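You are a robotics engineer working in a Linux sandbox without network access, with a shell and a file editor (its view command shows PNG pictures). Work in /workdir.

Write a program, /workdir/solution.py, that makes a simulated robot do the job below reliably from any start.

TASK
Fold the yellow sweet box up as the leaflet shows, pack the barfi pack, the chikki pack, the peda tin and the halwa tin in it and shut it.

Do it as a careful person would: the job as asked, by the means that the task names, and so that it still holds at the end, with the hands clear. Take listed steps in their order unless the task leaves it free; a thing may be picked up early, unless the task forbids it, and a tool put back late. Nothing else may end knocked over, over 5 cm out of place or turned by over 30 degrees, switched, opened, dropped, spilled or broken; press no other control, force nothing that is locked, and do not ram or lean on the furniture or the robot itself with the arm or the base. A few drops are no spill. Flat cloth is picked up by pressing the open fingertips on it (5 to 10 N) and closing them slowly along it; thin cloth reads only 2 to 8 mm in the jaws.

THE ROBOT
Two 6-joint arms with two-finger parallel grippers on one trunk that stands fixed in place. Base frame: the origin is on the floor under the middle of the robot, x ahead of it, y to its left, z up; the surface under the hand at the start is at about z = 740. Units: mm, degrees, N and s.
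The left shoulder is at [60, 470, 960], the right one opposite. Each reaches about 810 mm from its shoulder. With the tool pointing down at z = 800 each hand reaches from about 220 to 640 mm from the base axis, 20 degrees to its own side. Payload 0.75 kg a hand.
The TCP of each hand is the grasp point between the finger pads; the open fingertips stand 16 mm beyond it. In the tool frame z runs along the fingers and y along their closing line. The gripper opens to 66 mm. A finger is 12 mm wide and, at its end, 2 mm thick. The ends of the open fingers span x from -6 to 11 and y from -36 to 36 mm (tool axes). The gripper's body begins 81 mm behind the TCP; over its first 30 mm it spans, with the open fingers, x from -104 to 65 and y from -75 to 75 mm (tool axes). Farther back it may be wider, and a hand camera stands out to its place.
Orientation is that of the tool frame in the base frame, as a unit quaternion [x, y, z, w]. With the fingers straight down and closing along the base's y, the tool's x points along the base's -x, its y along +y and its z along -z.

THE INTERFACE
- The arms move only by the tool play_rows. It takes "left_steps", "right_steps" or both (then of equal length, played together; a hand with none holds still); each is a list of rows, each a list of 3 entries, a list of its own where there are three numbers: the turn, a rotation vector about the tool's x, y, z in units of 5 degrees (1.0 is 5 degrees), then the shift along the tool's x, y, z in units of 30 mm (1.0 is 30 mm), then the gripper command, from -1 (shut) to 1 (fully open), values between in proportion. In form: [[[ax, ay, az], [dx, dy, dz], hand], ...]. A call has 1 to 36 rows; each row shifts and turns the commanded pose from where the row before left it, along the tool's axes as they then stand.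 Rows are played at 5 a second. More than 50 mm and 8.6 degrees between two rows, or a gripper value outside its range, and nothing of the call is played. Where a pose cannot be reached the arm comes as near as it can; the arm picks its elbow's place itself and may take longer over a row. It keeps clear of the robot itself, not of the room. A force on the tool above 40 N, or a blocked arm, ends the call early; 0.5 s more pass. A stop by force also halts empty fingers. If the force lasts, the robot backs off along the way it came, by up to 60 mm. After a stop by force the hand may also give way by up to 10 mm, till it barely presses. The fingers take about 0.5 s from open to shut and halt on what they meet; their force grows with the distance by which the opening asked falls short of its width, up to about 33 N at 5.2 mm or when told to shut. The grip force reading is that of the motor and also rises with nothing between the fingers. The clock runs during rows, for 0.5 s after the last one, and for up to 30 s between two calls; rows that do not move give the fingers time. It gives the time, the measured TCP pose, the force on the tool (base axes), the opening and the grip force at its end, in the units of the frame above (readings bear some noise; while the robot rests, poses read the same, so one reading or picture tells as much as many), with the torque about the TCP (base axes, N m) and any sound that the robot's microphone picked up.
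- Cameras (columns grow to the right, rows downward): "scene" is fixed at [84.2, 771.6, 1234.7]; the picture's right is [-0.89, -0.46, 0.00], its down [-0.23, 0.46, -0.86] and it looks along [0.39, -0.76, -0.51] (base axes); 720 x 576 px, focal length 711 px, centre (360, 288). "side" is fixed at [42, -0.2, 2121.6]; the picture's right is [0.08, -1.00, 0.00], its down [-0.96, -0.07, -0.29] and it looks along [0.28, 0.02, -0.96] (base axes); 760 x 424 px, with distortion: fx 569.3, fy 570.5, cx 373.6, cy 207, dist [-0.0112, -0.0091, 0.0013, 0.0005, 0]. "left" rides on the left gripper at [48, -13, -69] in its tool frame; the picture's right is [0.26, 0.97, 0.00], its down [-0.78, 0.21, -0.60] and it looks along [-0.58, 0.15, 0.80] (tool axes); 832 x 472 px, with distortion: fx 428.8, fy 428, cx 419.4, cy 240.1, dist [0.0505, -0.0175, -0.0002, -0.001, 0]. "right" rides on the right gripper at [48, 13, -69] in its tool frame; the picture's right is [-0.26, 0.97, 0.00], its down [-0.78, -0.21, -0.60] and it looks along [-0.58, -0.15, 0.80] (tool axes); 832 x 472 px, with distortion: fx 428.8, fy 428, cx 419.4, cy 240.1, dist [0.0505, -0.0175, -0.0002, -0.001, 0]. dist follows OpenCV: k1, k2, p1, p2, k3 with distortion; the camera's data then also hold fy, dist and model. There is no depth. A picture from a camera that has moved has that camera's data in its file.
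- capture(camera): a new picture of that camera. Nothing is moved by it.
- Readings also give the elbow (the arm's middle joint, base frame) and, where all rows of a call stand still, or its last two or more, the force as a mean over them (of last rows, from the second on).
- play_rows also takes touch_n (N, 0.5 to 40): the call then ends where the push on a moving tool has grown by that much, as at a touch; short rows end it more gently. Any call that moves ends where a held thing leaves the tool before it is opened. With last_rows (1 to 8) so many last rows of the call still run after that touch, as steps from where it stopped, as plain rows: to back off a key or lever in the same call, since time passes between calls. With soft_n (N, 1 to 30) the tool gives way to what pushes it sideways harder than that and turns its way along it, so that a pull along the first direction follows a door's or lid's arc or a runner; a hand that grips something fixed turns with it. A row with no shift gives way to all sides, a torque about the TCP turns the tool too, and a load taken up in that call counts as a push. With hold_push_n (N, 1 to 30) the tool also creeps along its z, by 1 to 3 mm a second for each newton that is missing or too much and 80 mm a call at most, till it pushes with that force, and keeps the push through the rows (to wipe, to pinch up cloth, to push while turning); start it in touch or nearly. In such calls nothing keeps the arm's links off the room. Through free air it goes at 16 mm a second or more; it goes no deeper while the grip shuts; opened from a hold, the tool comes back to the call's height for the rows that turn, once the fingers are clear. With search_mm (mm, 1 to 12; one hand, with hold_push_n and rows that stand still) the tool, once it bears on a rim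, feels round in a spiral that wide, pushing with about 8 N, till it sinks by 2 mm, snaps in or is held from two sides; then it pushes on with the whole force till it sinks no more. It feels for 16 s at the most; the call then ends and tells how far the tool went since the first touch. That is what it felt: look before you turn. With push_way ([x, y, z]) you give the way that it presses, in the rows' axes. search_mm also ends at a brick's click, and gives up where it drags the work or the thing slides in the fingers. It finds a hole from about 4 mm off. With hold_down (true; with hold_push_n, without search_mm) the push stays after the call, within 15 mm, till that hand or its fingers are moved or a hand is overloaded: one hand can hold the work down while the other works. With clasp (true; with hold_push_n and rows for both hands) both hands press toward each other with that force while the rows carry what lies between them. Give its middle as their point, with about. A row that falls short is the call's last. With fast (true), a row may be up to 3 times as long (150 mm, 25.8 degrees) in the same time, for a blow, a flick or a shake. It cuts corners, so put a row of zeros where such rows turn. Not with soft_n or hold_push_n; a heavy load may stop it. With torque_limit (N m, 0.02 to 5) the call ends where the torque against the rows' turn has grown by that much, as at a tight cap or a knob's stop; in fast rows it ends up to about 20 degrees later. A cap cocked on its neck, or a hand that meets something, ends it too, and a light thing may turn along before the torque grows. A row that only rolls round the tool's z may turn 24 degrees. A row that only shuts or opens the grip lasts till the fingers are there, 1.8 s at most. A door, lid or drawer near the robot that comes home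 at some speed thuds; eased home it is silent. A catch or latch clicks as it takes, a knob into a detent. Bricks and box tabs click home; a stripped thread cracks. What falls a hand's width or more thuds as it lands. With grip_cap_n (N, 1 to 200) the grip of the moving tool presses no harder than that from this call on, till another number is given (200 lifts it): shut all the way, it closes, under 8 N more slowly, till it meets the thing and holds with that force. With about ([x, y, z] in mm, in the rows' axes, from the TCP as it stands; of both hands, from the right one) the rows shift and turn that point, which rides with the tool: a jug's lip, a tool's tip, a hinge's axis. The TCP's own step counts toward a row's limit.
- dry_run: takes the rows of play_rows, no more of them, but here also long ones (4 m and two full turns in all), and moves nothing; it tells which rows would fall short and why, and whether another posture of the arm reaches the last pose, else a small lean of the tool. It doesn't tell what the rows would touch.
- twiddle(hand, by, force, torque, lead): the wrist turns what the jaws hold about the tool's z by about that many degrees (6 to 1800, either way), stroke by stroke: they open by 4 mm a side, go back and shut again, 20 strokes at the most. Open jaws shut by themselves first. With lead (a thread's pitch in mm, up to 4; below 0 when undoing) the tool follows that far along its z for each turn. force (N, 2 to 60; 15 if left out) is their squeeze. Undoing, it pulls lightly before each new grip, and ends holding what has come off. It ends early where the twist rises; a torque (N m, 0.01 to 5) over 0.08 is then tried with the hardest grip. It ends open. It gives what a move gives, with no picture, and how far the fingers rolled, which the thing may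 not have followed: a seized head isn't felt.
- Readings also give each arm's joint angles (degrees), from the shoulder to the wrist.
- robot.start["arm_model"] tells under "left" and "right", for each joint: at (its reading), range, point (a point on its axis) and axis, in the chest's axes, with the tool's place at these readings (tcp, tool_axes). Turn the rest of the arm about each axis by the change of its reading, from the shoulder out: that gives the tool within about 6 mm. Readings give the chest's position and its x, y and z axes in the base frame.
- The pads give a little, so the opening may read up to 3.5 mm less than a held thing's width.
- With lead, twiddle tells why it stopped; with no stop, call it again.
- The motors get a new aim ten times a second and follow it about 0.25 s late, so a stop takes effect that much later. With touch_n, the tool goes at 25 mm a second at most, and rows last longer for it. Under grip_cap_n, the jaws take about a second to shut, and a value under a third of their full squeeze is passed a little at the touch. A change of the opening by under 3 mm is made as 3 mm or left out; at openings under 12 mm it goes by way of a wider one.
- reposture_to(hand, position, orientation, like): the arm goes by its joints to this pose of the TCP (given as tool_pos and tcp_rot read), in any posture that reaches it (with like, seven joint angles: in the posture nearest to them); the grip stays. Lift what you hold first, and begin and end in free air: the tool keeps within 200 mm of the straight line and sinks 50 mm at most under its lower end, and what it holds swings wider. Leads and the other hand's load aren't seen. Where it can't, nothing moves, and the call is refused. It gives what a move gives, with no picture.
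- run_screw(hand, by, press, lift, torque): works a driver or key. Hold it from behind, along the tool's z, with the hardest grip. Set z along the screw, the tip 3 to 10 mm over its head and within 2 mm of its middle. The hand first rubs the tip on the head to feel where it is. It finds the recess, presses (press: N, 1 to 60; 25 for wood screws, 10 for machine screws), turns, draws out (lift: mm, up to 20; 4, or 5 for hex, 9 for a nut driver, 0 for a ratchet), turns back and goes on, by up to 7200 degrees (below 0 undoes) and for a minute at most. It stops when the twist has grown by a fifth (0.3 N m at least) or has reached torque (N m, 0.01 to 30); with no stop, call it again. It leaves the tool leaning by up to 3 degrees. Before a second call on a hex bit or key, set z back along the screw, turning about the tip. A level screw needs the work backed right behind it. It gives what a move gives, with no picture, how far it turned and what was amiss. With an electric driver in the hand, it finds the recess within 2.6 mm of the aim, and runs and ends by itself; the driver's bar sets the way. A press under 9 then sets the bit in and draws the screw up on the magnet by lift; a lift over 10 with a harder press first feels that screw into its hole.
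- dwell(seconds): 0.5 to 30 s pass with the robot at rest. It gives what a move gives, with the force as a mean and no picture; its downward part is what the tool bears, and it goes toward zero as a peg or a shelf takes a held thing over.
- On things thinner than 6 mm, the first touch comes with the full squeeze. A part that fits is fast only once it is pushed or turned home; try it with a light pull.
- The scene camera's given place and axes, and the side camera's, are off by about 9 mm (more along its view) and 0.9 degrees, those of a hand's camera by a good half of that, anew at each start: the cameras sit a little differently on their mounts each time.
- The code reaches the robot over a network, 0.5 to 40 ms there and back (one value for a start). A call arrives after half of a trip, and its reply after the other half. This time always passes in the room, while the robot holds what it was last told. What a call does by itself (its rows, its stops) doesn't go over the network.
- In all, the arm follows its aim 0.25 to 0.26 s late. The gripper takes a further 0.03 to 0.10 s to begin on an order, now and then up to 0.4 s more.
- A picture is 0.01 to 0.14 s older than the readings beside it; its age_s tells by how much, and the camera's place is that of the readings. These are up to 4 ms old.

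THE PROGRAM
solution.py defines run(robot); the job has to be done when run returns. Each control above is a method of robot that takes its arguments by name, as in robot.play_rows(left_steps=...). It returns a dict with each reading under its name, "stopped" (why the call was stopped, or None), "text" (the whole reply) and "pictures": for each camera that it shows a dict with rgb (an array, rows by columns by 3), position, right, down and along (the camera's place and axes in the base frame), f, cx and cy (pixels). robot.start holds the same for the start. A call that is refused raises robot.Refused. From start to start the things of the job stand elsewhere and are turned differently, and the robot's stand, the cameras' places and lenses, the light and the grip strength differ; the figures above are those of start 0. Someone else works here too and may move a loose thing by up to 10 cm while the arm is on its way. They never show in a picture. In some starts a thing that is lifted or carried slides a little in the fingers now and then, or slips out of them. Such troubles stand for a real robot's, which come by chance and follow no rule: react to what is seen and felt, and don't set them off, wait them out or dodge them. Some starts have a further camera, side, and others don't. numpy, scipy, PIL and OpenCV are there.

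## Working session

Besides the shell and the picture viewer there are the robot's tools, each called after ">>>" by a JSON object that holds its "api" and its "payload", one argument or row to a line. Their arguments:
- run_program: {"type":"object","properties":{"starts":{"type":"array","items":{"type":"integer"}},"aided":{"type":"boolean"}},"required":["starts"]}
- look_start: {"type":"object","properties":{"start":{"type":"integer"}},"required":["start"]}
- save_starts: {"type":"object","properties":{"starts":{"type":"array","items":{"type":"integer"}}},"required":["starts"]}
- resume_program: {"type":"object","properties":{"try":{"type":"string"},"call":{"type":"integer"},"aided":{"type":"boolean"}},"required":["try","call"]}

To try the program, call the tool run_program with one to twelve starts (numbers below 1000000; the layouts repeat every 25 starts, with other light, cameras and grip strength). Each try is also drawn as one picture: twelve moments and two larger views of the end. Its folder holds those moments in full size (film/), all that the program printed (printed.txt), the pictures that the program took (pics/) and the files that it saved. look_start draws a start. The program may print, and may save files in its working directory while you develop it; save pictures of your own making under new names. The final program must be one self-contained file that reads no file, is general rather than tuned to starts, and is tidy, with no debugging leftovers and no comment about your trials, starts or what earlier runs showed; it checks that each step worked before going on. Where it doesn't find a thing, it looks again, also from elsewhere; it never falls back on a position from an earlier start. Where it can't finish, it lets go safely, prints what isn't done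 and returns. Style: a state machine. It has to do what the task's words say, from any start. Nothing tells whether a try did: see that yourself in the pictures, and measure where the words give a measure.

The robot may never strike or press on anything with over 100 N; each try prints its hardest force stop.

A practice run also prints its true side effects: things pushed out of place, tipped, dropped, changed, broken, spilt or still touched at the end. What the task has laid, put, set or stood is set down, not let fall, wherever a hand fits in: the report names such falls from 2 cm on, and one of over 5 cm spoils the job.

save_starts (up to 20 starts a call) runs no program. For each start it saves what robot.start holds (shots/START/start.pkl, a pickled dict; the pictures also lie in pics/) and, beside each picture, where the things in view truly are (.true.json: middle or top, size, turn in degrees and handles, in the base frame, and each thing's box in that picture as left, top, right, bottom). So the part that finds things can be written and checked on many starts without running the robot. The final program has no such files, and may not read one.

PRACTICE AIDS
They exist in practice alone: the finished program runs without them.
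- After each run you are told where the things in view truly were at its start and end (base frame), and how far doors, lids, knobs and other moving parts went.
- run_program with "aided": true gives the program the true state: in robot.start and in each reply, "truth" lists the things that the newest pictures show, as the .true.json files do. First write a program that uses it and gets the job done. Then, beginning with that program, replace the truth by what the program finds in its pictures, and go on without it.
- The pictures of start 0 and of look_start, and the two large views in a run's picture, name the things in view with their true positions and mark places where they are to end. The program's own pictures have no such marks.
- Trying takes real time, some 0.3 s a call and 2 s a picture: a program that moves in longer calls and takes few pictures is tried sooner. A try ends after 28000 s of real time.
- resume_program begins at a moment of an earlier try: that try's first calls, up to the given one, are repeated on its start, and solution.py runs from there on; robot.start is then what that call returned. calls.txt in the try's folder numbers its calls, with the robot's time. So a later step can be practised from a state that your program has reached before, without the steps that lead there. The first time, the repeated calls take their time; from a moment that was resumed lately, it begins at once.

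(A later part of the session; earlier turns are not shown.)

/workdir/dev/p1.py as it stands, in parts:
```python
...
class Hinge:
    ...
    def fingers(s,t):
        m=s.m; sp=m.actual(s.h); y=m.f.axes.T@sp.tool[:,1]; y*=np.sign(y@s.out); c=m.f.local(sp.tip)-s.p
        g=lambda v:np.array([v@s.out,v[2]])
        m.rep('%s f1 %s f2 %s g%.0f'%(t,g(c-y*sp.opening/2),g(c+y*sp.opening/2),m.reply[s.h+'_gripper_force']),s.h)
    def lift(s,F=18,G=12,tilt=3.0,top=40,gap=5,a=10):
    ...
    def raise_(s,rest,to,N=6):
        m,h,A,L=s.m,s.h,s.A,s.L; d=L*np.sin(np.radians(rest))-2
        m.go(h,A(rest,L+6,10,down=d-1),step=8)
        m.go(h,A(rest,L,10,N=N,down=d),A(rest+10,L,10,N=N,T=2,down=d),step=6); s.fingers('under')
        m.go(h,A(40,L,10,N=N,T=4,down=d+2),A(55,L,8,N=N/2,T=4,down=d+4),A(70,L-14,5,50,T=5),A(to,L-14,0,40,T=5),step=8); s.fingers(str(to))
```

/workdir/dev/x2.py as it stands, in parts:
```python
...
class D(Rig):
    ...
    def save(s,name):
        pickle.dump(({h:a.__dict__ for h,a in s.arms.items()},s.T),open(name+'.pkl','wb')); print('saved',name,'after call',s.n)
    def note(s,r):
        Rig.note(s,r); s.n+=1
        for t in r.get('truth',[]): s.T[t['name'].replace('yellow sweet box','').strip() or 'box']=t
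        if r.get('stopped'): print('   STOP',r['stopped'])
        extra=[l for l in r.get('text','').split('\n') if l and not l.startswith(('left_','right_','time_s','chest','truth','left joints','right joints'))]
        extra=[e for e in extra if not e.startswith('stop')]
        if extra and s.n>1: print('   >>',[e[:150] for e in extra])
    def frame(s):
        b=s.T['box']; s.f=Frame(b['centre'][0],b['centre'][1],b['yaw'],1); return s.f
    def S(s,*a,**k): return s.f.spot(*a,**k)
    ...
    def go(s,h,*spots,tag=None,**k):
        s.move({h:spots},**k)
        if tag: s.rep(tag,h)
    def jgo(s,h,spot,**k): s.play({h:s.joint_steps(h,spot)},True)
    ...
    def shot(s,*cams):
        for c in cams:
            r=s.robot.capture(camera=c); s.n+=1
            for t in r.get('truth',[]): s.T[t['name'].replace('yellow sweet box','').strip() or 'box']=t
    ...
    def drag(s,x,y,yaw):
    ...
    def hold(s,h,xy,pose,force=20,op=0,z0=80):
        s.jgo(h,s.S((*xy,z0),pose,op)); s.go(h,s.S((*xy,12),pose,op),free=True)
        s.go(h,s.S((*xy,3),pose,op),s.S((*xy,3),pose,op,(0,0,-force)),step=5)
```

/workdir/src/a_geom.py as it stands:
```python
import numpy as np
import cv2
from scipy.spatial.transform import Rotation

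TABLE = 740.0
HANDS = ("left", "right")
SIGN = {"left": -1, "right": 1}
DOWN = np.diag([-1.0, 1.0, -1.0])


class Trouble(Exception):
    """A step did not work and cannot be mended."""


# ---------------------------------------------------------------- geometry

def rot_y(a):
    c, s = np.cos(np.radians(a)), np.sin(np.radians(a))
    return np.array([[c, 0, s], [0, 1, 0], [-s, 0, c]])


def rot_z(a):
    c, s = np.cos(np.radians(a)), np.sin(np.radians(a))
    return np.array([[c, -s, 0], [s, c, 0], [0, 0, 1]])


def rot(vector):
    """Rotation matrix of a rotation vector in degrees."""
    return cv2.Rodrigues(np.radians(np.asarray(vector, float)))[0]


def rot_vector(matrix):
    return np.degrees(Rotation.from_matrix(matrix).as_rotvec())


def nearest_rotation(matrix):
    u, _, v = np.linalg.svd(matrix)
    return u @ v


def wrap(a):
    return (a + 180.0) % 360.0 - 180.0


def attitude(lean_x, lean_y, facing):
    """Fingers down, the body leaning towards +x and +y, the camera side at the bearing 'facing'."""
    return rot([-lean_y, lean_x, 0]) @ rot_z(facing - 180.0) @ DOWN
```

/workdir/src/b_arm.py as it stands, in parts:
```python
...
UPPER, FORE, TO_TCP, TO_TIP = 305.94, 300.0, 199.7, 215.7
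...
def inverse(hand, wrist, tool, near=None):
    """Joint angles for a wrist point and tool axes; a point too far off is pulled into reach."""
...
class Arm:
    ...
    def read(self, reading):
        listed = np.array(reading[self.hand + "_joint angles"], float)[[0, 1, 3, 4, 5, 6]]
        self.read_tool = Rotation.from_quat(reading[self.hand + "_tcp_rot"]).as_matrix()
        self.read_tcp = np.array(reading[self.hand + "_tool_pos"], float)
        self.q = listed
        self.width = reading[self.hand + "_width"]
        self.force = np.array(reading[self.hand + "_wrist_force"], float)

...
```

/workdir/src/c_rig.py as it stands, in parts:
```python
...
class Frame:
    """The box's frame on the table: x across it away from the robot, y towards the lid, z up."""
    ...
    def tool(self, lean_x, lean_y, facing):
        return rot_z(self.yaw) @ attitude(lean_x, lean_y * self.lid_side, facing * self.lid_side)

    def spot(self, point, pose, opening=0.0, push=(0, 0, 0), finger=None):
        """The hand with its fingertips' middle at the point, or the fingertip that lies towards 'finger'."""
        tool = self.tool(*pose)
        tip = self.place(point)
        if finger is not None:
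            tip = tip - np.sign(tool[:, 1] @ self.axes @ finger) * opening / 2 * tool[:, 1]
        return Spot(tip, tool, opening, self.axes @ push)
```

```bash
cd /workdir; cat dev/x2.py dev/p1.py dev/e8.py dev/mk.sh dev/mock.py
```

```text
import pickle, sys, os
np.set_printoptions(precision=1, suppress=True, linewidth=200)
CAL4={'left':[-1.05,-0.74,0.38,3.42,-1.08,-1.04,8.62,5.92,-3.16,-0.62,-0.27,-0.02,0.05,0.14,-0.31,-0.44],'right':[0.06,1.54,-1.31,-1.58,0.94,-3.14,4.66,3.91,-8.03,0.04,-0.38,-0.09,-0.07,0.14,-0.44,0.05]}
L,R='left','right'
def margin(q):
    return min((q[2]-28)*1.0,(q[4]-10)*1.5,(170-abs(q[5]))*1.5,(168-abs(q[3])),(120-q[4])*1.5)
class D(Rig):
    def __init__(s,robot):
        Rig.__init__(s,robot); s.T={}; s.n=0; s.note(robot.start); s.n=0
        for h in HANDS: s.arms[h].errors=np.array(CAL4[h])
        if 'RESUME' in globals():
            st=pickle.load(open(RESUME,'rb'))
            for h in HANDS: s.arms[h].__dict__.update(st[0][h])
            s.T=dict(st[1],**s.T)
        s.frame()
    def save(s,name):
        pickle.dump(({h:a.__dict__ for h,a in s.arms.items()},s.T),open(name+'.pkl','wb')); print('saved',name,'after call',s.n)
    def note(s,r):
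        Rig.note(s,r); s.n+=1
        for t in r.get('truth',[]): s.T[t['name'].replace('yellow sweet box','').strip() or 'box']=t
        if r.get('stopped'): print('   STOP',r['stopped'])
        extra=[l for l in r.get('text','').split('\n') if l and not l.startswith(('left_','right_','time_s','chest','truth','left joints','right joints'))]
        extra=[e for e in extra if not e.startswith('stop')]
        if extra and s.n>1: print('   >>',[e[:150] for e in extra])
    def frame(s):
        b=s.T['box']; s.f=Frame(b['centre'][0],b['centre'][1],b['yaw'],1); return s.f
    def S(s,*a,**k): return s.f.spot(*a,**k)
    def play(s,steps,free=False,**o):
        d=zmin=mg=1e9
        for i in range(max(len(p) for p in steps.values())):
            T={}
            for h,a in s.arms.items():
                q,op,_=steps[h][min(i,len(steps[h])-1)] if h in steps else (a.aim,a.opening,0)
                T[h]=Spot(*a.tip(q),op); mg=min(mg,margin(q))
            for h,g in (HANDS,HANDS[::-1]):
                X=T[h].points(); d=min(d,T[g].distance(X)); zmin=min(zmin,X[48:,2].min()-TABLE)
        if d<8 or zmin<10 or mg<0: print('  !call %d hands %.0f table %.0f margin %.0f'%(s.n+1,d,zmin,mg))
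        return Rig.play(s,steps,free,**o)
    def go(s,h,*spots,tag=None,**k):
        s.move({h:spots},**k)
        if tag: s.rep(tag,h)
    def jgo(s,h,spot,**k): s.play({h:s.joint_steps(h,spot)},True)
    def up(s,h,z=110):
        a=s.aimed(h); s.move({h:[a.but(push=(0,0,0)),a.but((0,0,max(0,TABLE+z-a.tip[2])),push=(0,0,0))]})
    def rep(s,tag,*hands):
        t=' '.join('%s err %s F %s w%.0f'%(h[0],(s.actual(h).tip-s.aimed(h).tip)@s.f.axes,(s.arms[h].force@s.f.axes).round().astype(int),s.arms[h].width) for h in hands)
        print(s.n,tag,t,s.state())
    def state(s):
        b=s.T['box']; ab=lambda n:''.join(w[0] for w in n.split())+('id' if n=='lid' else '')
        return f"box {s.f.local(np.array(b['centre'])).round().astype(int)} y{b['yaw']:.0f} t{b['tilt']} "+' '.join(f"{ab(n)}={t['now']:.0f}" for n,t in s.T.items() if 'now' in t and abs(t['now'])>1.5)
    def shot(s,*cams):
        for c in cams:
            r=s.robot.capture(camera=c); s.n+=1
            for t in r.get('truth',[]): s.T[t['name'].replace('yellow sweet box','').strip() or 'box']=t
    def best(s,h,pts,others,op=0,leans=range(-40,41,8),facings=range(0,360,15),obst=None):
        a=s.arms[h]; HP=hand_points(op); res=[]
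        O=[o.points() for o in others]+([s.f.place(obst)] if obst is not None else [])
        O=np.vstack(O) if O else None
        for lx in leans:
          for ly in leans:
            if np.hypot(lx,ly)>46: continue
            for f in facings:
                sc=25
                for x in pts:
                    sp=s.S(x,(lx,ly,f),op); sc=min(sc,margin(a.joints_for(sp.tip,sp.tool)),((sp.tip+HP[48:]@sp.tool.T)[:,2].min()-TABLE)-10)
                if sc<0: continue
                if O is not None: sc=min(sc,sp.distance(O))
                res.append((sc-0.05*np.hypot(lx,ly)-0.01*np.abs(a.joints_for(sp.tip,sp.tool)-a.aim).sum(),lx,ly,f))
        res.sort(reverse=True); print('best',h,np.array(res[0])); return res[0][1:]
    def drag(s,x,y,yaw):
        G={'left':((0,130),(0,15,90)),'right':((0,-60),(0,-15,270))}
        W=lambda h,z,p=0:s.S((*G[h][0],z),G[h][1],0,(0,0,-p))
        s.play({h:s.joint_steps(h,W(h,60)) for h in HANDS},True)
        s.move({h:[W(h,12)] for h in HANDS},free=True)
        s.move({h:[W(h,3),W(h,3,8)] for h in HANDS},5)
        s.f=Frame(x,y,yaw,1)
        s.move({h:[W(h,3,8)] for h in HANDS},8)
        s.move({h:[W(h,3),W(h,15),W(h,70)] for h in HANDS},15)
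        if 'MOCK' not in globals(): s.frame()
    def hold(s,h,xy,pose,force=20,op=0,z0=80):
        s.jgo(h,s.S((*xy,z0),pose,op)); s.go(h,s.S((*xy,12),pose,op),free=True)
        s.go(h,s.S((*xy,3),pose,op),s.S((*xy,3),pose,op,(0,0,-force)),step=5)
UP=np.array([0,0,1.])
def lean_tool(m,out,lean,along,f):
    axis=m.f.axes@np.cross(UP,out)*m.f.lid_side
    return rot(axis*lean)@m.f.tool(*along,f)
class Hinge:
    def __init__(s,m,hand,point,out,L,along,f):
        s.m,s.h,s.p,s.out,s.L,s.along,s.f=m,hand,np.array(point,float),np.array(out,float),L,along,f
    def dirs(s,a):
        c,n=np.cos(np.radians(a)),np.sin(np.radians(a)); return c*s.out+n*UP,-n*s.out+c*UP
    def fingers(s,t):
        m=s.m; sp=m.actual(s.h); y=m.f.axes.T@sp.tool[:,1]; y*=np.sign(y@s.out); c=m.f.local(sp.tip)-s.p
        g=lambda v:np.array([v@s.out,v[2]])
        m.rep('%s f1 %s f2 %s g%.0f'%(t,g(c-y*sp.opening/2),g(c+y*sp.opening/2),m.reply[s.h+'_gripper_force']),s.h)
    def lift(s,F=18,G=12,tilt=3.0,top=40,gap=5,a=10):
        m,hand=s.m,s.h; w0=a+s.L+gap
        def S(phi,w,op,dz=0,F=0):
            return Spot(m.f.place(s.p-a*s.out+(3+dz)*UP+w/2*s.dirs(phi)[0]),lean_tool(m,s.out,-phi,s.along,s.f),op,(0,0,-F))
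        m.jgo(hand,S(-tilt,w0,w0,75)); m.go(hand,S(-tilt,w0,w0,10),free=True); m.shot('scene')
        m.go(hand,S(-tilt,w0,w0,-1),S(-tilt,w0,w0,-1,F),step=5); s.fingers('press')
        w=a+s.L
        m.go(hand,S(-tilt,w,w-18,-1,F),S(-tilt,w,w-18,-1,F),grip_cap_n=G); s.fingers('grip')
        W=lambda phi:a*np.cos(np.radians(phi))+np.sqrt(s.L**2-(a*np.sin(np.radians(phi)))**2)
        arm=m.arms[hand]; st=[]; q=arm.aim
        for phi in np.arange(3,top+1,7.4):
            sp=S(phi,W(phi),w-18,-1,F); q=arm.joints_for(sp.tip,sp.tool,q); st.append((q,sp.opening,sp.push))
        m.play({hand:st}); s.fingers('top')
        m.go(hand,S(top,66,66,-1,5),S(top,66,66,6),S(top/2,66,66,10),S(-8,66,66,12),grip_cap_n=200); s.fingers('back')
    def A(s,a,r,lean,op=66,N=0,T=0,inner=False,down=0):
        m=s.m; u,n=s.dirs(a); tool=lean_tool(m,s.out,lean,s.along,s.f)
        p=m.f.place(s.p+1.5*UP+r*u+(1.5 if inner else -1.5)*n)+down*tool[:,2]
        y=tool[:,1]*np.sign(tool[:,1]@m.f.axes@s.out)
        return Spot(p+(1 if inner else -1)*op/2*y,tool,op,m.f.axes@(-N*u+T*n))
    def raise_(s,rest,to,N=6):
        m,h,A,L=s.m,s.h,s.A,s.L; d=L*np.sin(np.radians(rest))-2
        m.go(h,A(rest,L+6,10,down=d-1),step=8)
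        m.go(h,A(rest,L,10,N=N,down=d),A(rest+10,L,10,N=N,T=2,down=d),step=6); s.fingers('under')
        m.go(h,A(40,L,10,N=N,T=4,down=d+2),A(55,L,8,N=N/2,T=4,down=d+4),A(70,L-14,5,50,T=5),A(to,L-14,0,40,T=5),step=8); s.fingers(str(to))
def run(robot):
    m=D(robot)
    m.drag(385,-70,-2)
    m.jgo(L,m.S((0,130,100),(-5,30,270)))
    far=Hinge(m,R,(81.6,-15,0),(1,0,0),51,(0,-22),270)
    far.lift(); m.frame(); m.hold(L,(0,45),(-5,30,270),18); far.raise_(m.T.get('right side',{'now':15})['now'],80)
    A=far.A
    m.go(R,A(35,44,5,50)); far.fingers(' rest')
    for a in (100,115,130,145):
        m.go(R,A(a-40,38,0,40,T=2),A(a-20,38,0,40,T=5),A(a,38,0,40,T=5),step=8); far.fingers(str(a))
        m.go(R,A(a-25,40,0,40),A(a-55,42,0,50),step=12); far.fingers(' rest')
    for a in (80,60):
        m.go(R,A(a,32,0,50,T=-5,inner=True)); far.fingers('back %d'%a)
        m.go(R,A(a+45,35,0,50,inner=True)); far.fingers(' rest')
    m.go(R,A(90,38,0,50,T=5),A(115,38,0,50,T=5)); far.fingers('115'); m.go(R,A(60,42,0,50)); far.fingers(' rest')
#!/bin/sh
cd /workdir && cat src/a_geom.py src/b_arm.py src/c_rig.py dev/x2.py $(for f in $1; do echo dev/$f.py; done) > solution.py && python3 dev/mock.py ${2:-4} | grep -E '!|ROW|best'
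exit 0
"""Offline stand-in that only follows rows; used to check reach and clearance before a real try."""
import sys, pickle, json, glob, numpy as np, os
from scipy.spatial.transform import Rotation as Rot
class Mock:
    class Refused(Exception): pass
    def __init__(s,st,G):
        s.G=G; s.start=pickle.load(open(f'/workdir/shots/{st}/start.pkl','rb')); T={}
        for f in glob.glob(f'/workdir/shots/{st}/pics/*.true.json'):
            for t in json.load(open(f))['things']: T[t['name']]=t
        s.start['truth']=list(T.values()); s.r=dict(s.start)
        s.cmd={h:(np.array(s.r[h+'_tool_pos']),Rot.from_quat(s.r[h+'_tcp_rot']).as_matrix()) for h in('left','right')}
    def play_rows(s,left_steps=None,right_steps=None,**kw):
        s.r=dict(s.r,text='',truth=[])
        for h,rows in (('left',left_steps),('right',right_steps)):
            p,R=s.cmd[h]
            for a,d,g in rows or []:
                if np.linalg.norm(a)*5>8.6 and not (np.linalg.norm(a[:2])<1e-3) or np.linalg.norm(d)*30>50: print('ROW TOO LONG',h,a,d)
                p=p+R@np.array(d)*30; R=R@Rot.from_rotvec(np.radians(a)*5).as_matrix(); s.r[h+'_width']=33*(g+1)
            s.cmd[h]=p,R; q=s.G['inverse'](h,p-199.7*R[:,2],R)
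            s.r[h+'_tool_pos']=p; s.r[h+'_tcp_rot']=Rot.from_matrix(R).as_quat(); s.r[h+'_joint angles']=np.insert(q,2,0)
        return s.r
    def capture(s,camera): return {'truth':[],'pictures':{}}
if __name__=='__main__':
    os.chdir('/tmp'); G={}; exec(open('/workdir/solution.py').read(),G); G['MOCK']=True; G['run'](Mock(int(sys.argv[1]),G))
```

```bash
cd /workdir; ls v | head -80; ls runs; cat shots/4/pics/*scene*.true.json | python3 -c "
import json,sys
d=json.load(sys.stdin)
for t in d['things']: print(t)
print({k:v for k,v in d.items() if k!='things'})"; tail -30 runs/021_start4/printed.txt
```

```text
a.png
b.png
m0.png
m1.png
m2.png
side.png
003_start0
004_start0
005_start2
005_start4
006_start4
007_start4
008_start4
009_start4
010_start4
011_start4
012_start4
013_start4
014_start4
015_start4
016_start4
017_start4
018_start4
019_start4
020_start4
021_start4
{'name': 'yellow sweet box', 'centre': [381.0, -28.0, 741.0], 'size': [163.0, 143.0, 3.0], 'yaw': 13.0, 'tilt': 0, 'foot_top_z': [740.0, 743.0], 'box': [324, 291, 443, 345]}
{'name': 'barfi pack', 'centre': [377.0, -422.0, 751.0], 'size': [62.0, 44.0, 22.0], 'yaw': -134.0, 'tilt': 0, 'foot_top_z': [740.0, 762.0], 'box': [376, 204, 412, 227]}
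{'name': 'yellow sweet box inside', 'top': [381.0, -26.0, 743.0], 'size': [136.0, 106.0], 'yaw': 13.0}
{'name': 'chikki pack', 'centre': [495.0, -452.0, 750.0], 'size': [62.0, 40.0, 20.0], 'yaw': -146.0, 'tilt': 0, 'foot_top_z': [740.0, 760.0], 'box': [323, 199, 357, 218]}
{'name': 'peda tin', 'centre': [536.0, 279.0, 751.0], 'size': [50.0, 50.0, 22.0], 'yaw': -115.0, 'tilt': 0, 'foot_top_z': [740.0, 762.0], 'box': [212, 418, 256, 460]}
{'name': 'halwa tin', 'centre': [580.0, 379.0, 751.0], 'size': [50.0, 50.0, 22.0], 'yaw': -88.0, 'tilt': 0, 'foot_top_z': [740.0, 762.0], 'box': [142, 478, 193, 528]}
{'name': 'yellow sweet box lid', 'centre': [338.0, 157.0, 741.0], 'moves': 'turns', 'axis': [0.97, 0.23, 0.0], 'pivot': [353.0, 92.0, 741.0], 'now': -0.0, 'shut_open': [90.0, 0.0], 'box': [341, 357, 477, 431]}
{'name': 'yellow sweet box back wall', 'centre': [359.0, 67.0, 741.0], 'moves': 'turns', 'axis': [0.97, 0.23, 0.0], 'pivot': [365.0, 42.0, 741.0], 'now': -0.0, 'shut_open': [90.0, 0.0], 'box': [334, 337, 451, 367]}
{'name': 'yellow sweet box left lid wing', 'centre': [243.0, 137.0, 741.0], 'handles': [[225.0, 146.0, 741.0]], 'moves': 'turns', 'axis': [-0.23, 0.97, 0.0], 'pivot': [263.0, 139.0, 741.0], 'now': 0.0, 'shut_open': [90.0, 0.0], 'box': [449, 359, 503, 415]}
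{'name': 'yellow sweet box left front ear', 'centre': [300.0, -147.0, 741.0], 'handles': [[315.0, -167.0, 741.0]], 'moves': 'turns', 'axis': [-0.97, -0.23, 0.0], 'pivot': [292.0, -119.0, 741.0], 'now': -0.0, 'shut_open': [90.0, 0.0], 'box': [415, 274, 449, 291]}
{'name': 'yellow sweet box left back ear', 'centre': [255.0, 42.0, 741.0], 'handles': [[260.0, 66.0, 741.0]], 'moves': 'turns', 'axis': [0.97, 0.23, 0.0], 'pivot': [261.0, 14.0, 741.0], 'now': 0.0, 'shut_open': [90.0, 0.0], 'box': [444, 333, 481, 359]}
{'name': 'yellow sweet box lid flap', 'centre': [318.0, 242.0, 741.0], 'handles': [[315.0, 255.0, 741.0]], 'moves': 'turns', 'axis': [0.97, 0.23, 0.0], 'pivot': [323.0, 221.0, 741.0], 'now': 0.0, 'shut_open': [90.0, 0.0], 'box': [358, 418, 473, 454]}
{'name': 'yellow sweet box front wall', 'centre': [404.0, -122.0, 741.0], 'moves': 'turns', 'axis': [-0.97, -0.23, 0.0], 'pivot': [398.0, -97.0, 741.0], 'now': -0.0, 'shut_open': [90.0, 0.0], 'box': [321, 276, 421, 298]}
{'name': 'yellow sweet box right lid wing', 'centre': [431.0, 182.0, 741.0], 'handles': [[443.0, 197.0, 741.0]], 'moves': 'turns', 'axis': [0.23, -0.97, 0.0], 'pivot': [413.0, 174.0, 741.0], 'now': 0.0, 'shut_open': [90.0, 0.0], 'box': [314, 368, 353, 427]}
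{'name': 'yellow sweet box wall top', 'centre': [410.0, -150.0, 741.0], 'moves': 'turns', 'axis': [-0.97, -0.23, 0.0], 'pivot': [410.0, -147.0, 741.0], 'now': -0.0, 'shut_open': [90.0, 0.0], 'box': [323, 275, 413, 282]}
{'name': 'yellow sweet box inner wall', 'centre': [417.0, -178.0, 741.0], 'handles': [[421.0, -195.0, 741.0]], 'moves': 'turns', 'axis': [-0.97, -0.23, 0.0], 'pivot': [411.0, -154.0, 741.0], 'now': -0.0, 'shut_open': [90.0, 0.0], 'box': [322, 262, 412, 281]}
{'time_s': 0.0}
10 press f1 [-8.7  2. ] f2 [57.1 -0.9] g0 r err [ 1.2 -1.8  0.2] F [-2  0 24] w66 box [0 0 1] y2 t0 
11 grip f1 [-6.5  2.5] f2 [52.5  0.1] g10 r err [ 2.5 -2.   0.9] F [10  7 15] w59 box [2 0 1] y2 t0 
  !call 12 hands 83 table 31 margin -31
   >> ["right hand out of reach, approached as far as the arm can: row 6 (row 6: the arm can't take that pose from this posture; short by 3.0 mm and 7.0 degre"]
12 top f1 [-7.2  3.5] f2 [27.7 25.6] g0 r err [-2.  -3.  -6.2] F [ 2  4 11] w41 box [ 0 -1  1] y1 t0 rs=3
  !call 13 hands 81 table 32 margin -30
13 back f1 [-6.1 16.5] f2 [57.3  0.2] g0 r err [ 2.9  2.  -2.1] F [-14  -9   7] w66 box [-2 -2  1] y1 t0 rs=3
18 under f1 [-13.   20.5] f2 [50.  1.] g0 r err [ 1.1  2.2 -5.9] F [13  6 -5] w66 box [0 0 1] y1 t0 rs=3
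19 80 f1 [-20.6  43.3] f2 [20.4 38.4] g2 r err [12.  -4.4  3.1] F [14  6 -2] w41 box [-5 -2  1] y-1 t0 rs=61
20  rest f1 [-8.  29.4] f2 [40.9 19.2] g0 r err [ 4.4  0.9 -3.4] F [-11  -7   1] w50 box [-5 -2  1] y-1 t0 rs=28
21 100 f1 [-38.2  41.2] f2 [ 2.1 36.2] g2 r err [ 7.1 -1.9 -0.5] F [12  5 -2] w41 box [-5 -2  1] y-1 t0 rs=82
22  rest f1 [-15.3  29.8] f2 [34.7 24. ] g0 r err [ 3.9  2.1 -3.3] F [-10  -6   2] w50 box [-5 -2  1] y-1 t0 rs=39
23 115 f1 [-49.1  39.2] f2 [-8.8 34.1] g2 r err [ 5.8 -1.5  0.1] F [12  7 -1] w41 box [-5 -2  1] y-1 t0 rs=98
24  rest f1 [-21.3  36.8] f2 [28.2 31. ] g0 r err [ 6.1  0.3 -3.2] F [-10  -6   2] w50 box [-5 -2  1] y-1 t0 rs=50
25 130 f1 [-58.1  35.5] f2 [-17.4  30.7] g1 r err [ 5.5 -1.9  1.5] F [11  6  0] w41 box [-5 -2  1] y-1 t0 rs=115
26  rest f1 [-32.7  42.2] f2 [17.3 36.3] g1 r err [ 5.   0.2 -2.5] F [-9 -5  1] w50 box [-5 -2  1] y-1 t0 rs=64
27 145 f1 [-67.3  30.3] f2 [-27.3  25.6] g1 r err [ 3.  -0.8  3.4] F [10  7  0] w40 box [-5 -2  1] y-1 t0 rs=134
28  rest f1 [-42.1  46.6] f2 [ 8.  40.8] g0 r err [ 6.4 -0.4  0.2] F [-6 -3  1] w50 box [-5 -2  1] y-1 t0 rs=76
29 back 80 f1 [15.6 29.6] f2 [65.9 24.4] g1 r err [11.7 -2.9 -6.3] F [-12  -7   2] w51 box [-5 -2  1] y-1 t0 rs=51
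30  rest f1 [-17.6  26. ] f2 [32.5 20.1] g0 r err [ 3.7  1.5 -6.3] F [10  7 -3] w50 box [-5 -2  1] y-1 t0 rs=52
31 back 60 f1 [20.8 22.1] f2 [71.1 16.6] g0 r err [  6.3  -2.9 -10.6] F [-6 -4  3] w51 box [-5 -2  1] y-1 t0 rs=36
32  rest f1 [-5.7 29. ] f2 [44.3 22.9] g0 r err [ 4.8 -0.3 -9. ] F [13  7 -5] w50 box [-5 -2  1] y-1 t0 rs=52
33 115 f1 [-65.3  38.3] f2 [-14.8  31.6] g1 r err [-0.4 -0.8 -1.6] F [10  7 -3] w51 box [-5 -2  1] y-1 t0 rs=110
34  rest f1 [-23.2  38.5] f2 [26.9 32.9] g0 r err [ 4.5 -0.3 -1.5] F [-9 -6  1] w50 box [-5 -2  1] y-1 t0 rs=68
```

View /workdir/start0/pics/000_scene.png

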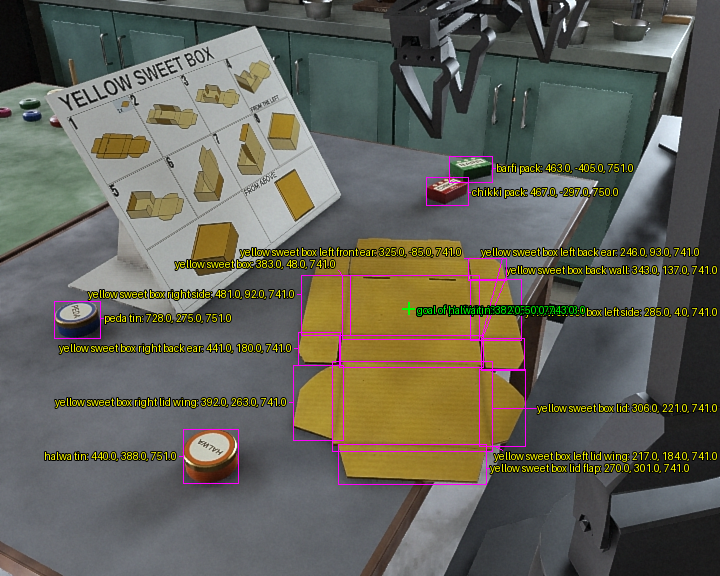

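```bash
cd /workdir; cat > dev/e9.py <<'EOF'
def run(robot):
    m=D(robot)
    m.drag(385,-70,-2)
    m.jgo(L,m.S((0,150,100),(-5,30,270)))
    far=Hinge(m,R,(81.6,-15,0),(1,0,0),51,(0,0),270)
    far.lift(); m.frame(); far.along=(0,-22); m.hold(L,(0,45),(-5,30,270),18); far.raise_(m.T.get('right side',{'now':15})['now'],80)
    A=far.A
    def rest():
        m.go(R,A(45,48,10,50),A(20,62,10,50),step=10); far.fingers('   rest')
    def push(a):
        path=[A(40,46,10,50,T=2)]+[A(b,38,5 if b<120 else 15,40 if b<150 else 20,T=5) for b in list(range(60,a,20))+[a]]
        m.go(R,*path,step=8); far.fingers('at %d'%a)
    def back(a):
        m.go(R,*[A(b,40,5 if b<120 else 15,40 if b<150 else 20) for b in range(a-15,55,-20)],step=10)
    def wait(t): m.note(robot.dwell(seconds=t)) if 'MOCK' not in globals() else 0; far.fingers('  waited %d'%t)
    rest()
    push(105); back(105); rest(); wait(5)
    push(105); wait(15); back(105); rest()
    push(150); back(150); rest()
    push(180); back(180); rest(); 
    push(180); m.go(R,A(182,38,15,20,T=14)); far.fingers('pressed'); wait(10); m.shot('scene'); back(180); rest(); wait(10)
    m.save('side1')
EOF
dev/mk.sh "p1 e9"
```

```text
  !call 17 hands 48 table 38 margin -11
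  !call 18 hands 43 table 38 margin -11
  !call 19 hands 33 table 38 margin -0
  !call 20 hands 40 table 38 margin -11
  !call 21 hands 38 table 38 margin -5
  !call 23 hands 45 table 38 margin -11
  !call 24 hands 38 table 38 margin -5
  !call 26 hands 45 table 38 margin -11
  !call 27 hands 38 table 38 margin -5
  !call 29 hands 44 table 38 margin -11
  !call 30 hands 28 table 38 margin -5
  !call 32 hands 46 table 38 margin -11
  !call 33 hands 28 table 38 margin -5
  !call 37 hands 46 table 38 margin -11
```

```bash
cd /workdir; sed -i 's/m.drag(385,-70,-2)/m.drag(380,-95,-2)/' dev/e9.py; dev/mk.sh "p1 e9"
```

```text
  !call 17 hands 48 table 38 margin -11
  !call 18 hands 43 table 38 margin -11
  !call 19 hands 33 table 38 margin -0
  !call 20 hands 40 table 38 margin -11
  !call 21 hands 38 table 38 margin -5
  !call 23 hands 45 table 38 margin -11
  !call 24 hands 38 table 38 margin -5
  !call 26 hands 45 table 38 margin -11
  !call 27 hands 38 table 38 margin -5
  !call 29 hands 44 table 38 margin -11
  !call 30 hands 28 table 38 margin -5
  !call 32 hands 46 table 38 margin -11
  !call 33 hands 28 table 38 margin -5
  !call 37 hands 46 table 38 margin -11
```

>>> {"api": "run_program", "payload": {
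  "starts": [4],
  "aided": true
}}

```text
start 4: the program ran to its end; ended at 132 s after 41 calls; force stops 1, the hardest at 40 N; side effects: sweet box is still touched; picture: runs/022_start4/film.png
truly, at the start (base frame, mm): yellow sweet box middle [381.0, -28.0, 741.0], turned 13.0 degrees; barfi pack middle [377.0, -422.0, 751.0], turned -134.0 degrees; yellow sweet box inside top [381.0, -26.0, 743.0], turned 13.0 degrees; chikki pack middle [495.0, -452.0, 750.0], turned -146.0 degrees; peda tin middle [536.0, 279.0, 751.0], turned -115.0 degrees; halwa tin middle [580.0, 379.0, 751.0], turned -88.0 degrees; yellow sweet box lid middle [338.0, 157.0, 741.0], turned to -0.0 degrees (shut 90.0, open 0.0); yellow sweet box back wall middle [359.0, 67.0, 741.0], turned to -0.0 degrees (shut 90.0, open 0.0); yellow sweet box left lid wing middle [243.0, 137.0, 741.0], turned to 0.0 degrees (shut 90.0, open 0.0); yellow sweet box left front ear middle [300.0, -147.0, 741.0], turned to -0.0 degrees (shut 90.0, open 0.0); yellow sweet box left back ear middle [255.0, 42.0, 741.0], turned to 0.0 degrees (shut 90.0, open 0.0); yellow sweet box lid flap middle [318.0, 242.0, 741.0], turned to 0.0 degrees (shut 90.0, open 0.0); yellow sweet box front wall middle [404.0, -122.0, 741.0], turned to -0.0 degrees (shut 90.0, open 0.0); yellow sweet box right lid wing middle [431.0, 182.0, 741.0], turned to 0.0 degrees (shut 90.0, open 0.0); yellow sweet box wall top middle [410.0, -150.0, 741.0], turned to -0.0 degrees (shut 90.0, open 0.0); yellow sweet box inner wall middle [417.0, -178.0, 741.0], turned to -0.0 degrees (shut 90.0, open 0.0)
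truly, at the end (base frame, mm): yellow sweet box middle [382.0, -84.0, 741.0], turned 2.0 degrees; barfi pack middle [377.0, -422.0, 751.0], turned -134.0 degrees; yellow sweet box inside top [382.0, -82.0, 743.0], turned 2.0 degrees; chikki pack middle [495.0, -452.0, 750.0], turned -146.0 degrees; peda tin middle [536.0, 279.0, 751.0], turned -115.0 degrees; halwa tin middle [580.0, 379.0, 751.0], turned -88.0 degrees; yellow sweet box back wall middle [378.0, 14.0, 742.0], turned to 0.3 degrees (shut 90.0, open 0.0); yellow sweet box right side middle [489.0, -79.0, 742.0], turned to 0.1 degrees (shut 90.0, open 0.0); yellow sweet box right front ear middle [493.0, -176.0, 742.0], turned to 0.3 degrees (shut 90.0, open 0.0); yellow sweet box left back ear middle [271.0, 9.0, 742.0], turned to 0.3 degrees (shut 90.0, open 0.0); yellow sweet box right back ear middle [485.0, 18.0, 742.0], turned to 0.2 degrees (shut 90.0, open 0.0); yellow sweet box left side middle [275.0, -88.0, 742.0], turned to 0.2 degrees (shut 90.0, open 0.0); yellow sweet box lid middle [374.0, 106.0, 742.0], turned to -0.3 degrees (shut 90.0, open 0.0); yellow sweet box front wall middle [386.0, -181.0, 742.0], turned to 0.2 degrees (shut 90.0, open 0.0); yellow sweet box left lid wing middle [278.0, 105.0, 742.0], turned to 0.8 degrees (shut 90.0, open 0.0); yellow sweet box right lid wing middle [470.0, 113.0, 742.0], turned to 0.4 degrees (shut 90.0, open 0.0)
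truly, parts that move: yellow sweet box lid turns from 90 (shut) to 0 (open) degrees: -0 at the start, -0.3 to 0.1 on the way, -0.3 at the end; yellow sweet box back wall turns from 90 (shut) to 0 (open) degrees: -0 at the start, -0.1 to 0.3 on the way, 0.3 at the end; yellow sweet box left lid wing turns from 90 (shut) to 0 (open) degrees: 0 at the start, 0 to 0.9 on the way, 0.8 at the end; yellow sweet box left front ear turns from 90 (shut) to 0 (open) degrees: -0 at the start, -0 to 0.1 on the way, 0.1 at the end; yellow sweet box left back ear turns from 90 (shut) to 0 (open) degrees: 0 at the start, 0 to 0.3 on the way, 0.3 at the end; yellow sweet box lid flap turns from 90 (shut) to 0 (open) degrees: 0 at the start, 0 to 0 on the way, 0 at the end; yellow sweet box front wall turns from 90 (shut) to 0 (open) degrees: -0 at the start, -0 to 0.2 on the way, 0.2 at the end; yellow sweet box right lid wing turns from 90 (shut) to 0 (open) degrees: 0 at the start, 0 to 0.4 on the way, 0.4 at the end
err [ 2.3  2.7 -2.5] F [-5 -4 18] w65 box [0 0 1] y5 t0 
11 grip f1 [-5.8 -1.3] f2 [51.8 -4. ] g9 r err [ 2.5  2.8 -3.1] F [ 4  3 15] w58 box [2 0 1] y5 t0 
12 top f1 [-10.1   1. ] f2 [24.8 28.5] g0 r err [-4.9 -0.3 -6. ] F [8 7 9] w44 box [-6 -2  1] y3 t0 
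  !call 13 hands 50 table 44 margin -11
13 back f1 [-6.6 25.4] f2 [59.1 19.8] g0 r err [ 5.6  5.1 12.2] F [-17 -11   3] w66 box [-10  -3   2] y3 t0 
  !call 14 hands 35 table 80 margin -11
  !call 15 hands 29 table 47 margin -11
  !call 16 hands 31 table 38 margin -11
18 under f1 [-15.3  18.6] f2 [50.  9.] g0 r err [-0.9  0.3 -2.7] F [16  7 -7] w66 box [0 0 1] y3 t0 rs=10
19 80 f1 [-42.8  34.9] f2 [-2.7 35.9] g0 r err [-10.6   5.1  -2.3] F [ 8  6 -4] w40 box [-1 -1  1] y2 t0 
20    rest f1 [11.  37.1] f2 [60.8 30.9] g0 r err [1.7 3.2 8.3] F [-10  -6   1] w50 box [-1 -1  1] y2 t0 
21 at 105 f1 [-58.7  34.4] f2 [-18.5  31.7] g0 r err [-10.3   3.8  -7.3] F [ 8  6 -5] w40 box [-1 -1  1] y2 t0 
23    rest f1 [10.5 37.5] f2 [60.  31.2] g0 r err [1.1 3.8 8.7] F [-11  -6   2] w50 box [-1 -1  1] y2 t0 
24   waited 5 f1 [10.8 37.6] f2 [60.3 31.3] g0 r err [1.4 4.1 8.8] F [-8 -4  1] w50 box [-1 -1  1] y2 t0 
25 at 105 f1 [-58.8  35.7] f2 [-19.3  32.9] g0 r err [-10.7   2.8  -6.1] F [ 9  5 -4] w40 box [-1 -1  1] y2 t0 
26   waited 15 f1 [-59.   37.9] f2 [-19.5  35.2] g0 r err [-11.    2.7  -3.8] F [ 5  3 -3] w40 box [-1 -1  1] y2 t0 
28    rest f1 [ 9.4 36.8] f2 [59.4 30.4] g0 r err [0.2 3.8 7.9] F [-11  -5   1] w50 box [-1 -1  1] y2 t0 
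29 at 150 f1 [-57.9  24.5] f2 [-38.7  20. ] g0 r err [-6.5  0.9 -2.2] F [-8 -4  1] w20 box [-1 -1  1] y2 t0 
31    rest f1 [11.1 36.8] f2 [60.9 30.5] g0 r err [1.8 3.6 8. ] F [-11  -6   2] w50 box [-1 -1  1] y2 t0 
32 at 180 f1 [-58.9   7.1] f2 [-40.    2.9] g0 r err [-1.8  0.  -0.6] F [0 1 5] w19 box [-1 -1  1] y2 t0 
34    rest f1 [11.7 38. ] f2 [61.5 31.6] g0 r err [2.4 3.3 9.1] F [-12  -6   2] w50 box [-1 -1  1] y2 t0 
35 at 180 f1 [-57.8   7.4] f2 [-38.    3.1] g0 r err [-0.3 -0.3 -0.3] F [1 0 5] w20 box [-1 -1  1] y2 t0 
36 pressed f1 [-56.8   6.3] f2 [-38.    2.3] g0 r err [ 0.2 -0.4  0. ] F [-2  0 19] w19 box [-1 -1  1] y2 t0 
37   waited 10 f1 [-57.    6.1] f2 [-38.2   2.2] g0 r err [ 0.1  0.1 -0.1] F [-2  0 18] w19 box [-1  0  1] y2 t0 
40    rest f1 [10.9 38. ] f2 [60.2 31.7] g0 r err [1.4 2.8 9.2] F [-11  -6   2] w50 box [-1 -1  1] y2 t0 
41   waited 10 f1 [12.  37.5] f2 [61.3 31.3] g0 r err [2.5 2.4 8.7] F [-7 -2  2] w50 box [-1 -1  1] y2 t0 
saved side1 after call 41
```

```bash
cd /workdir; head -12 runs/022_start4/printed.txt | cut -c1-220; cat > dev/g.py <<'EOF'
import pickle, numpy as np
for f in ('src/a_geom.py','src/b_arm.py','src/c_rig.py','dev/x2.py'): exec(open('/workdir/'+f).read())
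EOF
cat > /tmp/t.py <<'EOF'
exec(open('/workdir/dev/g.py').read())
f=Frame(380,-90,0,1)
for h in HANDS:
  for p,pose in (((110,-15,3),(10,-22,270)),((110,-15,3),(10,-22,90)),((110,-15,3),(3,0,270)),((110,-15,3),(-40,0,270)),((110,-15,3),(-40,0,90)),((110,-15,3),(-40,-22,90)),((-110,-15,3),(-3,-22,90)),((-110,-15,3),(40,-22,90))):
    if h=='left': pose=(pose[0],-pose[1],pose[2]); p=(p[0],30,p[2])
    s=f.spot(p,pose); print(h,p,pose,inverse(h,s.tip-TO_TIP*s.tool[:,2],s.tool))
EOF
python3 /tmp/t.py; python3 -c "
import pickle; s=pickle.load(open('/workdir/shots/4/start.pkl','rb')); print([ (j['at'],j['range']) for j in s['arm_model']['right']['joints']] if 'joints' in s['arm_model']['right'] else s['arm_model']['right'])"
```

```text
   STOP stopped in row 4 (left hand): the force on the tool passed its limit at 40 N (the readings are from after the stop); the commanded pose is now the measured one
10 press f1 [-7.2 -0.8] f2 [57.7 -3.7] g0 r err [ 2.3  2.7 -2.5] F [-5 -4 18] w65 box [0 0 1] y5 t0 
11 grip f1 [-5.8 -1.3] f2 [51.8 -4. ] g9 r err [ 2.5  2.8 -3.1] F [ 4  3 15] w58 box [2 0 1] y5 t0 
12 top f1 [-10.1   1. ] f2 [24.8 28.5] g0 r err [-4.9 -0.3 -6. ] F [8 7 9] w44 box [-6 -2  1] y3 t0 
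  !call 13 hands 50 table 44 margin -11
13 back f1 [-6.6 25.4] f2 [59.1 19.8] g0 r err [ 5.6  5.1 12.2] F [-17 -11   3] w66 box [-10  -3   2] y3 t0 
  !call 14 hands 35 table 80 margin -11
  !call 15 hands 29 table 47 margin -11
  !call 16 hands 31 table 38 margin -11
18 under f1 [-15.3  18.6] f2 [50.  9.] g0 r err [-0.9  0.3 -2.7] F [16  7 -7] w66 box [0 0 1] y3 t0 rs=10
19 80 f1 [-42.8  34.9] f2 [-2.7 35.9] g0 r err [-10.6   5.1  -2.3] F [ 8  6 -4] w40 box [-1 -1  1] y2 t0 
20    rest f1 [11.  37.1] f2 [60.8 30.9] g0 r err [1.7 3.2 8.3] F [-10  -6   1] w50 box [-1 -1  1] y2 t0 
left (110, 30, 3) (10, 22, 270) [ 43.9  78.2  16.   23.2  78.3 130.7]
left (110, 30, 3) (10, 22, 90) [ 43.9  78.2  16.   23.2  78.3 -49.3]
left (110, 30, 3) (3, 0, 270) [ 50.2  76.5  16.    2.3  89.4 140.2]
left (110, 30, 3) (-40, 0, 270) [ 61.2  81.3  16.  -38.   66.2 161.8]
left (110, 30, 3) (-40, 0, 90) [ 61.2  81.3  16.  -38.   66.2 -18.2]
left (110, 30, 3) (-40, 22, 90) [ 57.1  60.4  62.4 -53.9  24.8  10.6]
left (-110, 30, 3) (-3, 22, 90) [ 66.1  45.3  82.9  11.8  30.9 -32.9]
left (-110, 30, 3) (40, 22, 90) [ 52.9  67.2  47.8  46.3  78.3 -52.6]
right (110, -15, 3) (10, -22, 270) [ 31.4  55.6  62.3  27.4  61.9 -71.7]
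right (110, -15, 3) (10, -22, 90) [ 31.4  55.6  62.3  27.4  61.9 108.3]
right (110, -15, 3) (3, 0, 270) [ 39.6  60.   49.5   2.   72.9 -51. ]
right (110, -15, 3) (-40, 0, 270) [ 51.4  46.3  89.6 -64.   34.   13.4]
right (110, -15, 3) (-40, 0, 90) [  51.4   46.3   89.6  -64.    34.  -166.6]
right (110, -15, 3) (-40, -22, 90) [  44.6   42.1  103.7 -132.4   15.3  -96.6]
right (-110, -15, 3) (-3, -22, 90) [ 55.   27.3 121.4  41.7  15.1 106.1]
right (-110, -15, 3) (40, -22, 90) [ 40.1  46.3  93.7  45.9  68.3 101.4]
{'at': [51.5, 13.61, 0.0, 79.42, -0.03, 87.9, 51.18], 'range': [[-175.0, 175.0], [-104.0, 70.0], [0.0, 0.0], [2.0, 178.0], [-175.0, 175.0], [-105.0, 126.0], [-175.0, 175.0]], 'point': [[60.0, -470.0, -48.0], [60.0, -470.0, 0.0], [60.0, -470.0, 0.0], [140.0, -369.5, 277.6], [264.3, -213.2, 267.0], [326.5, -135.0, 261.7], [325.4, -136.4, 157.0]], 'axis': [[0.0, 0.0, 1.0], [-0.7826, 0.6225, 0.0], [0.0, 0.0, 0.0], [-0.7826, 0.6225, 0.0], [0.6216, 0.7815, -0.0529], [-0.7826, 0.6225, -0.0005], [-0.0098, -0.0131, -0.9999]], 'slides': [False, False, False, False, False, False, False], 'tcp': [324.6, -137.6, 62.0], 'tool_axes': [[-0.9999, -0.0047, 0.009], [-0.0048, 0.9999, -0.013], [-0.009, -0.0131, -0.9999]]}
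```

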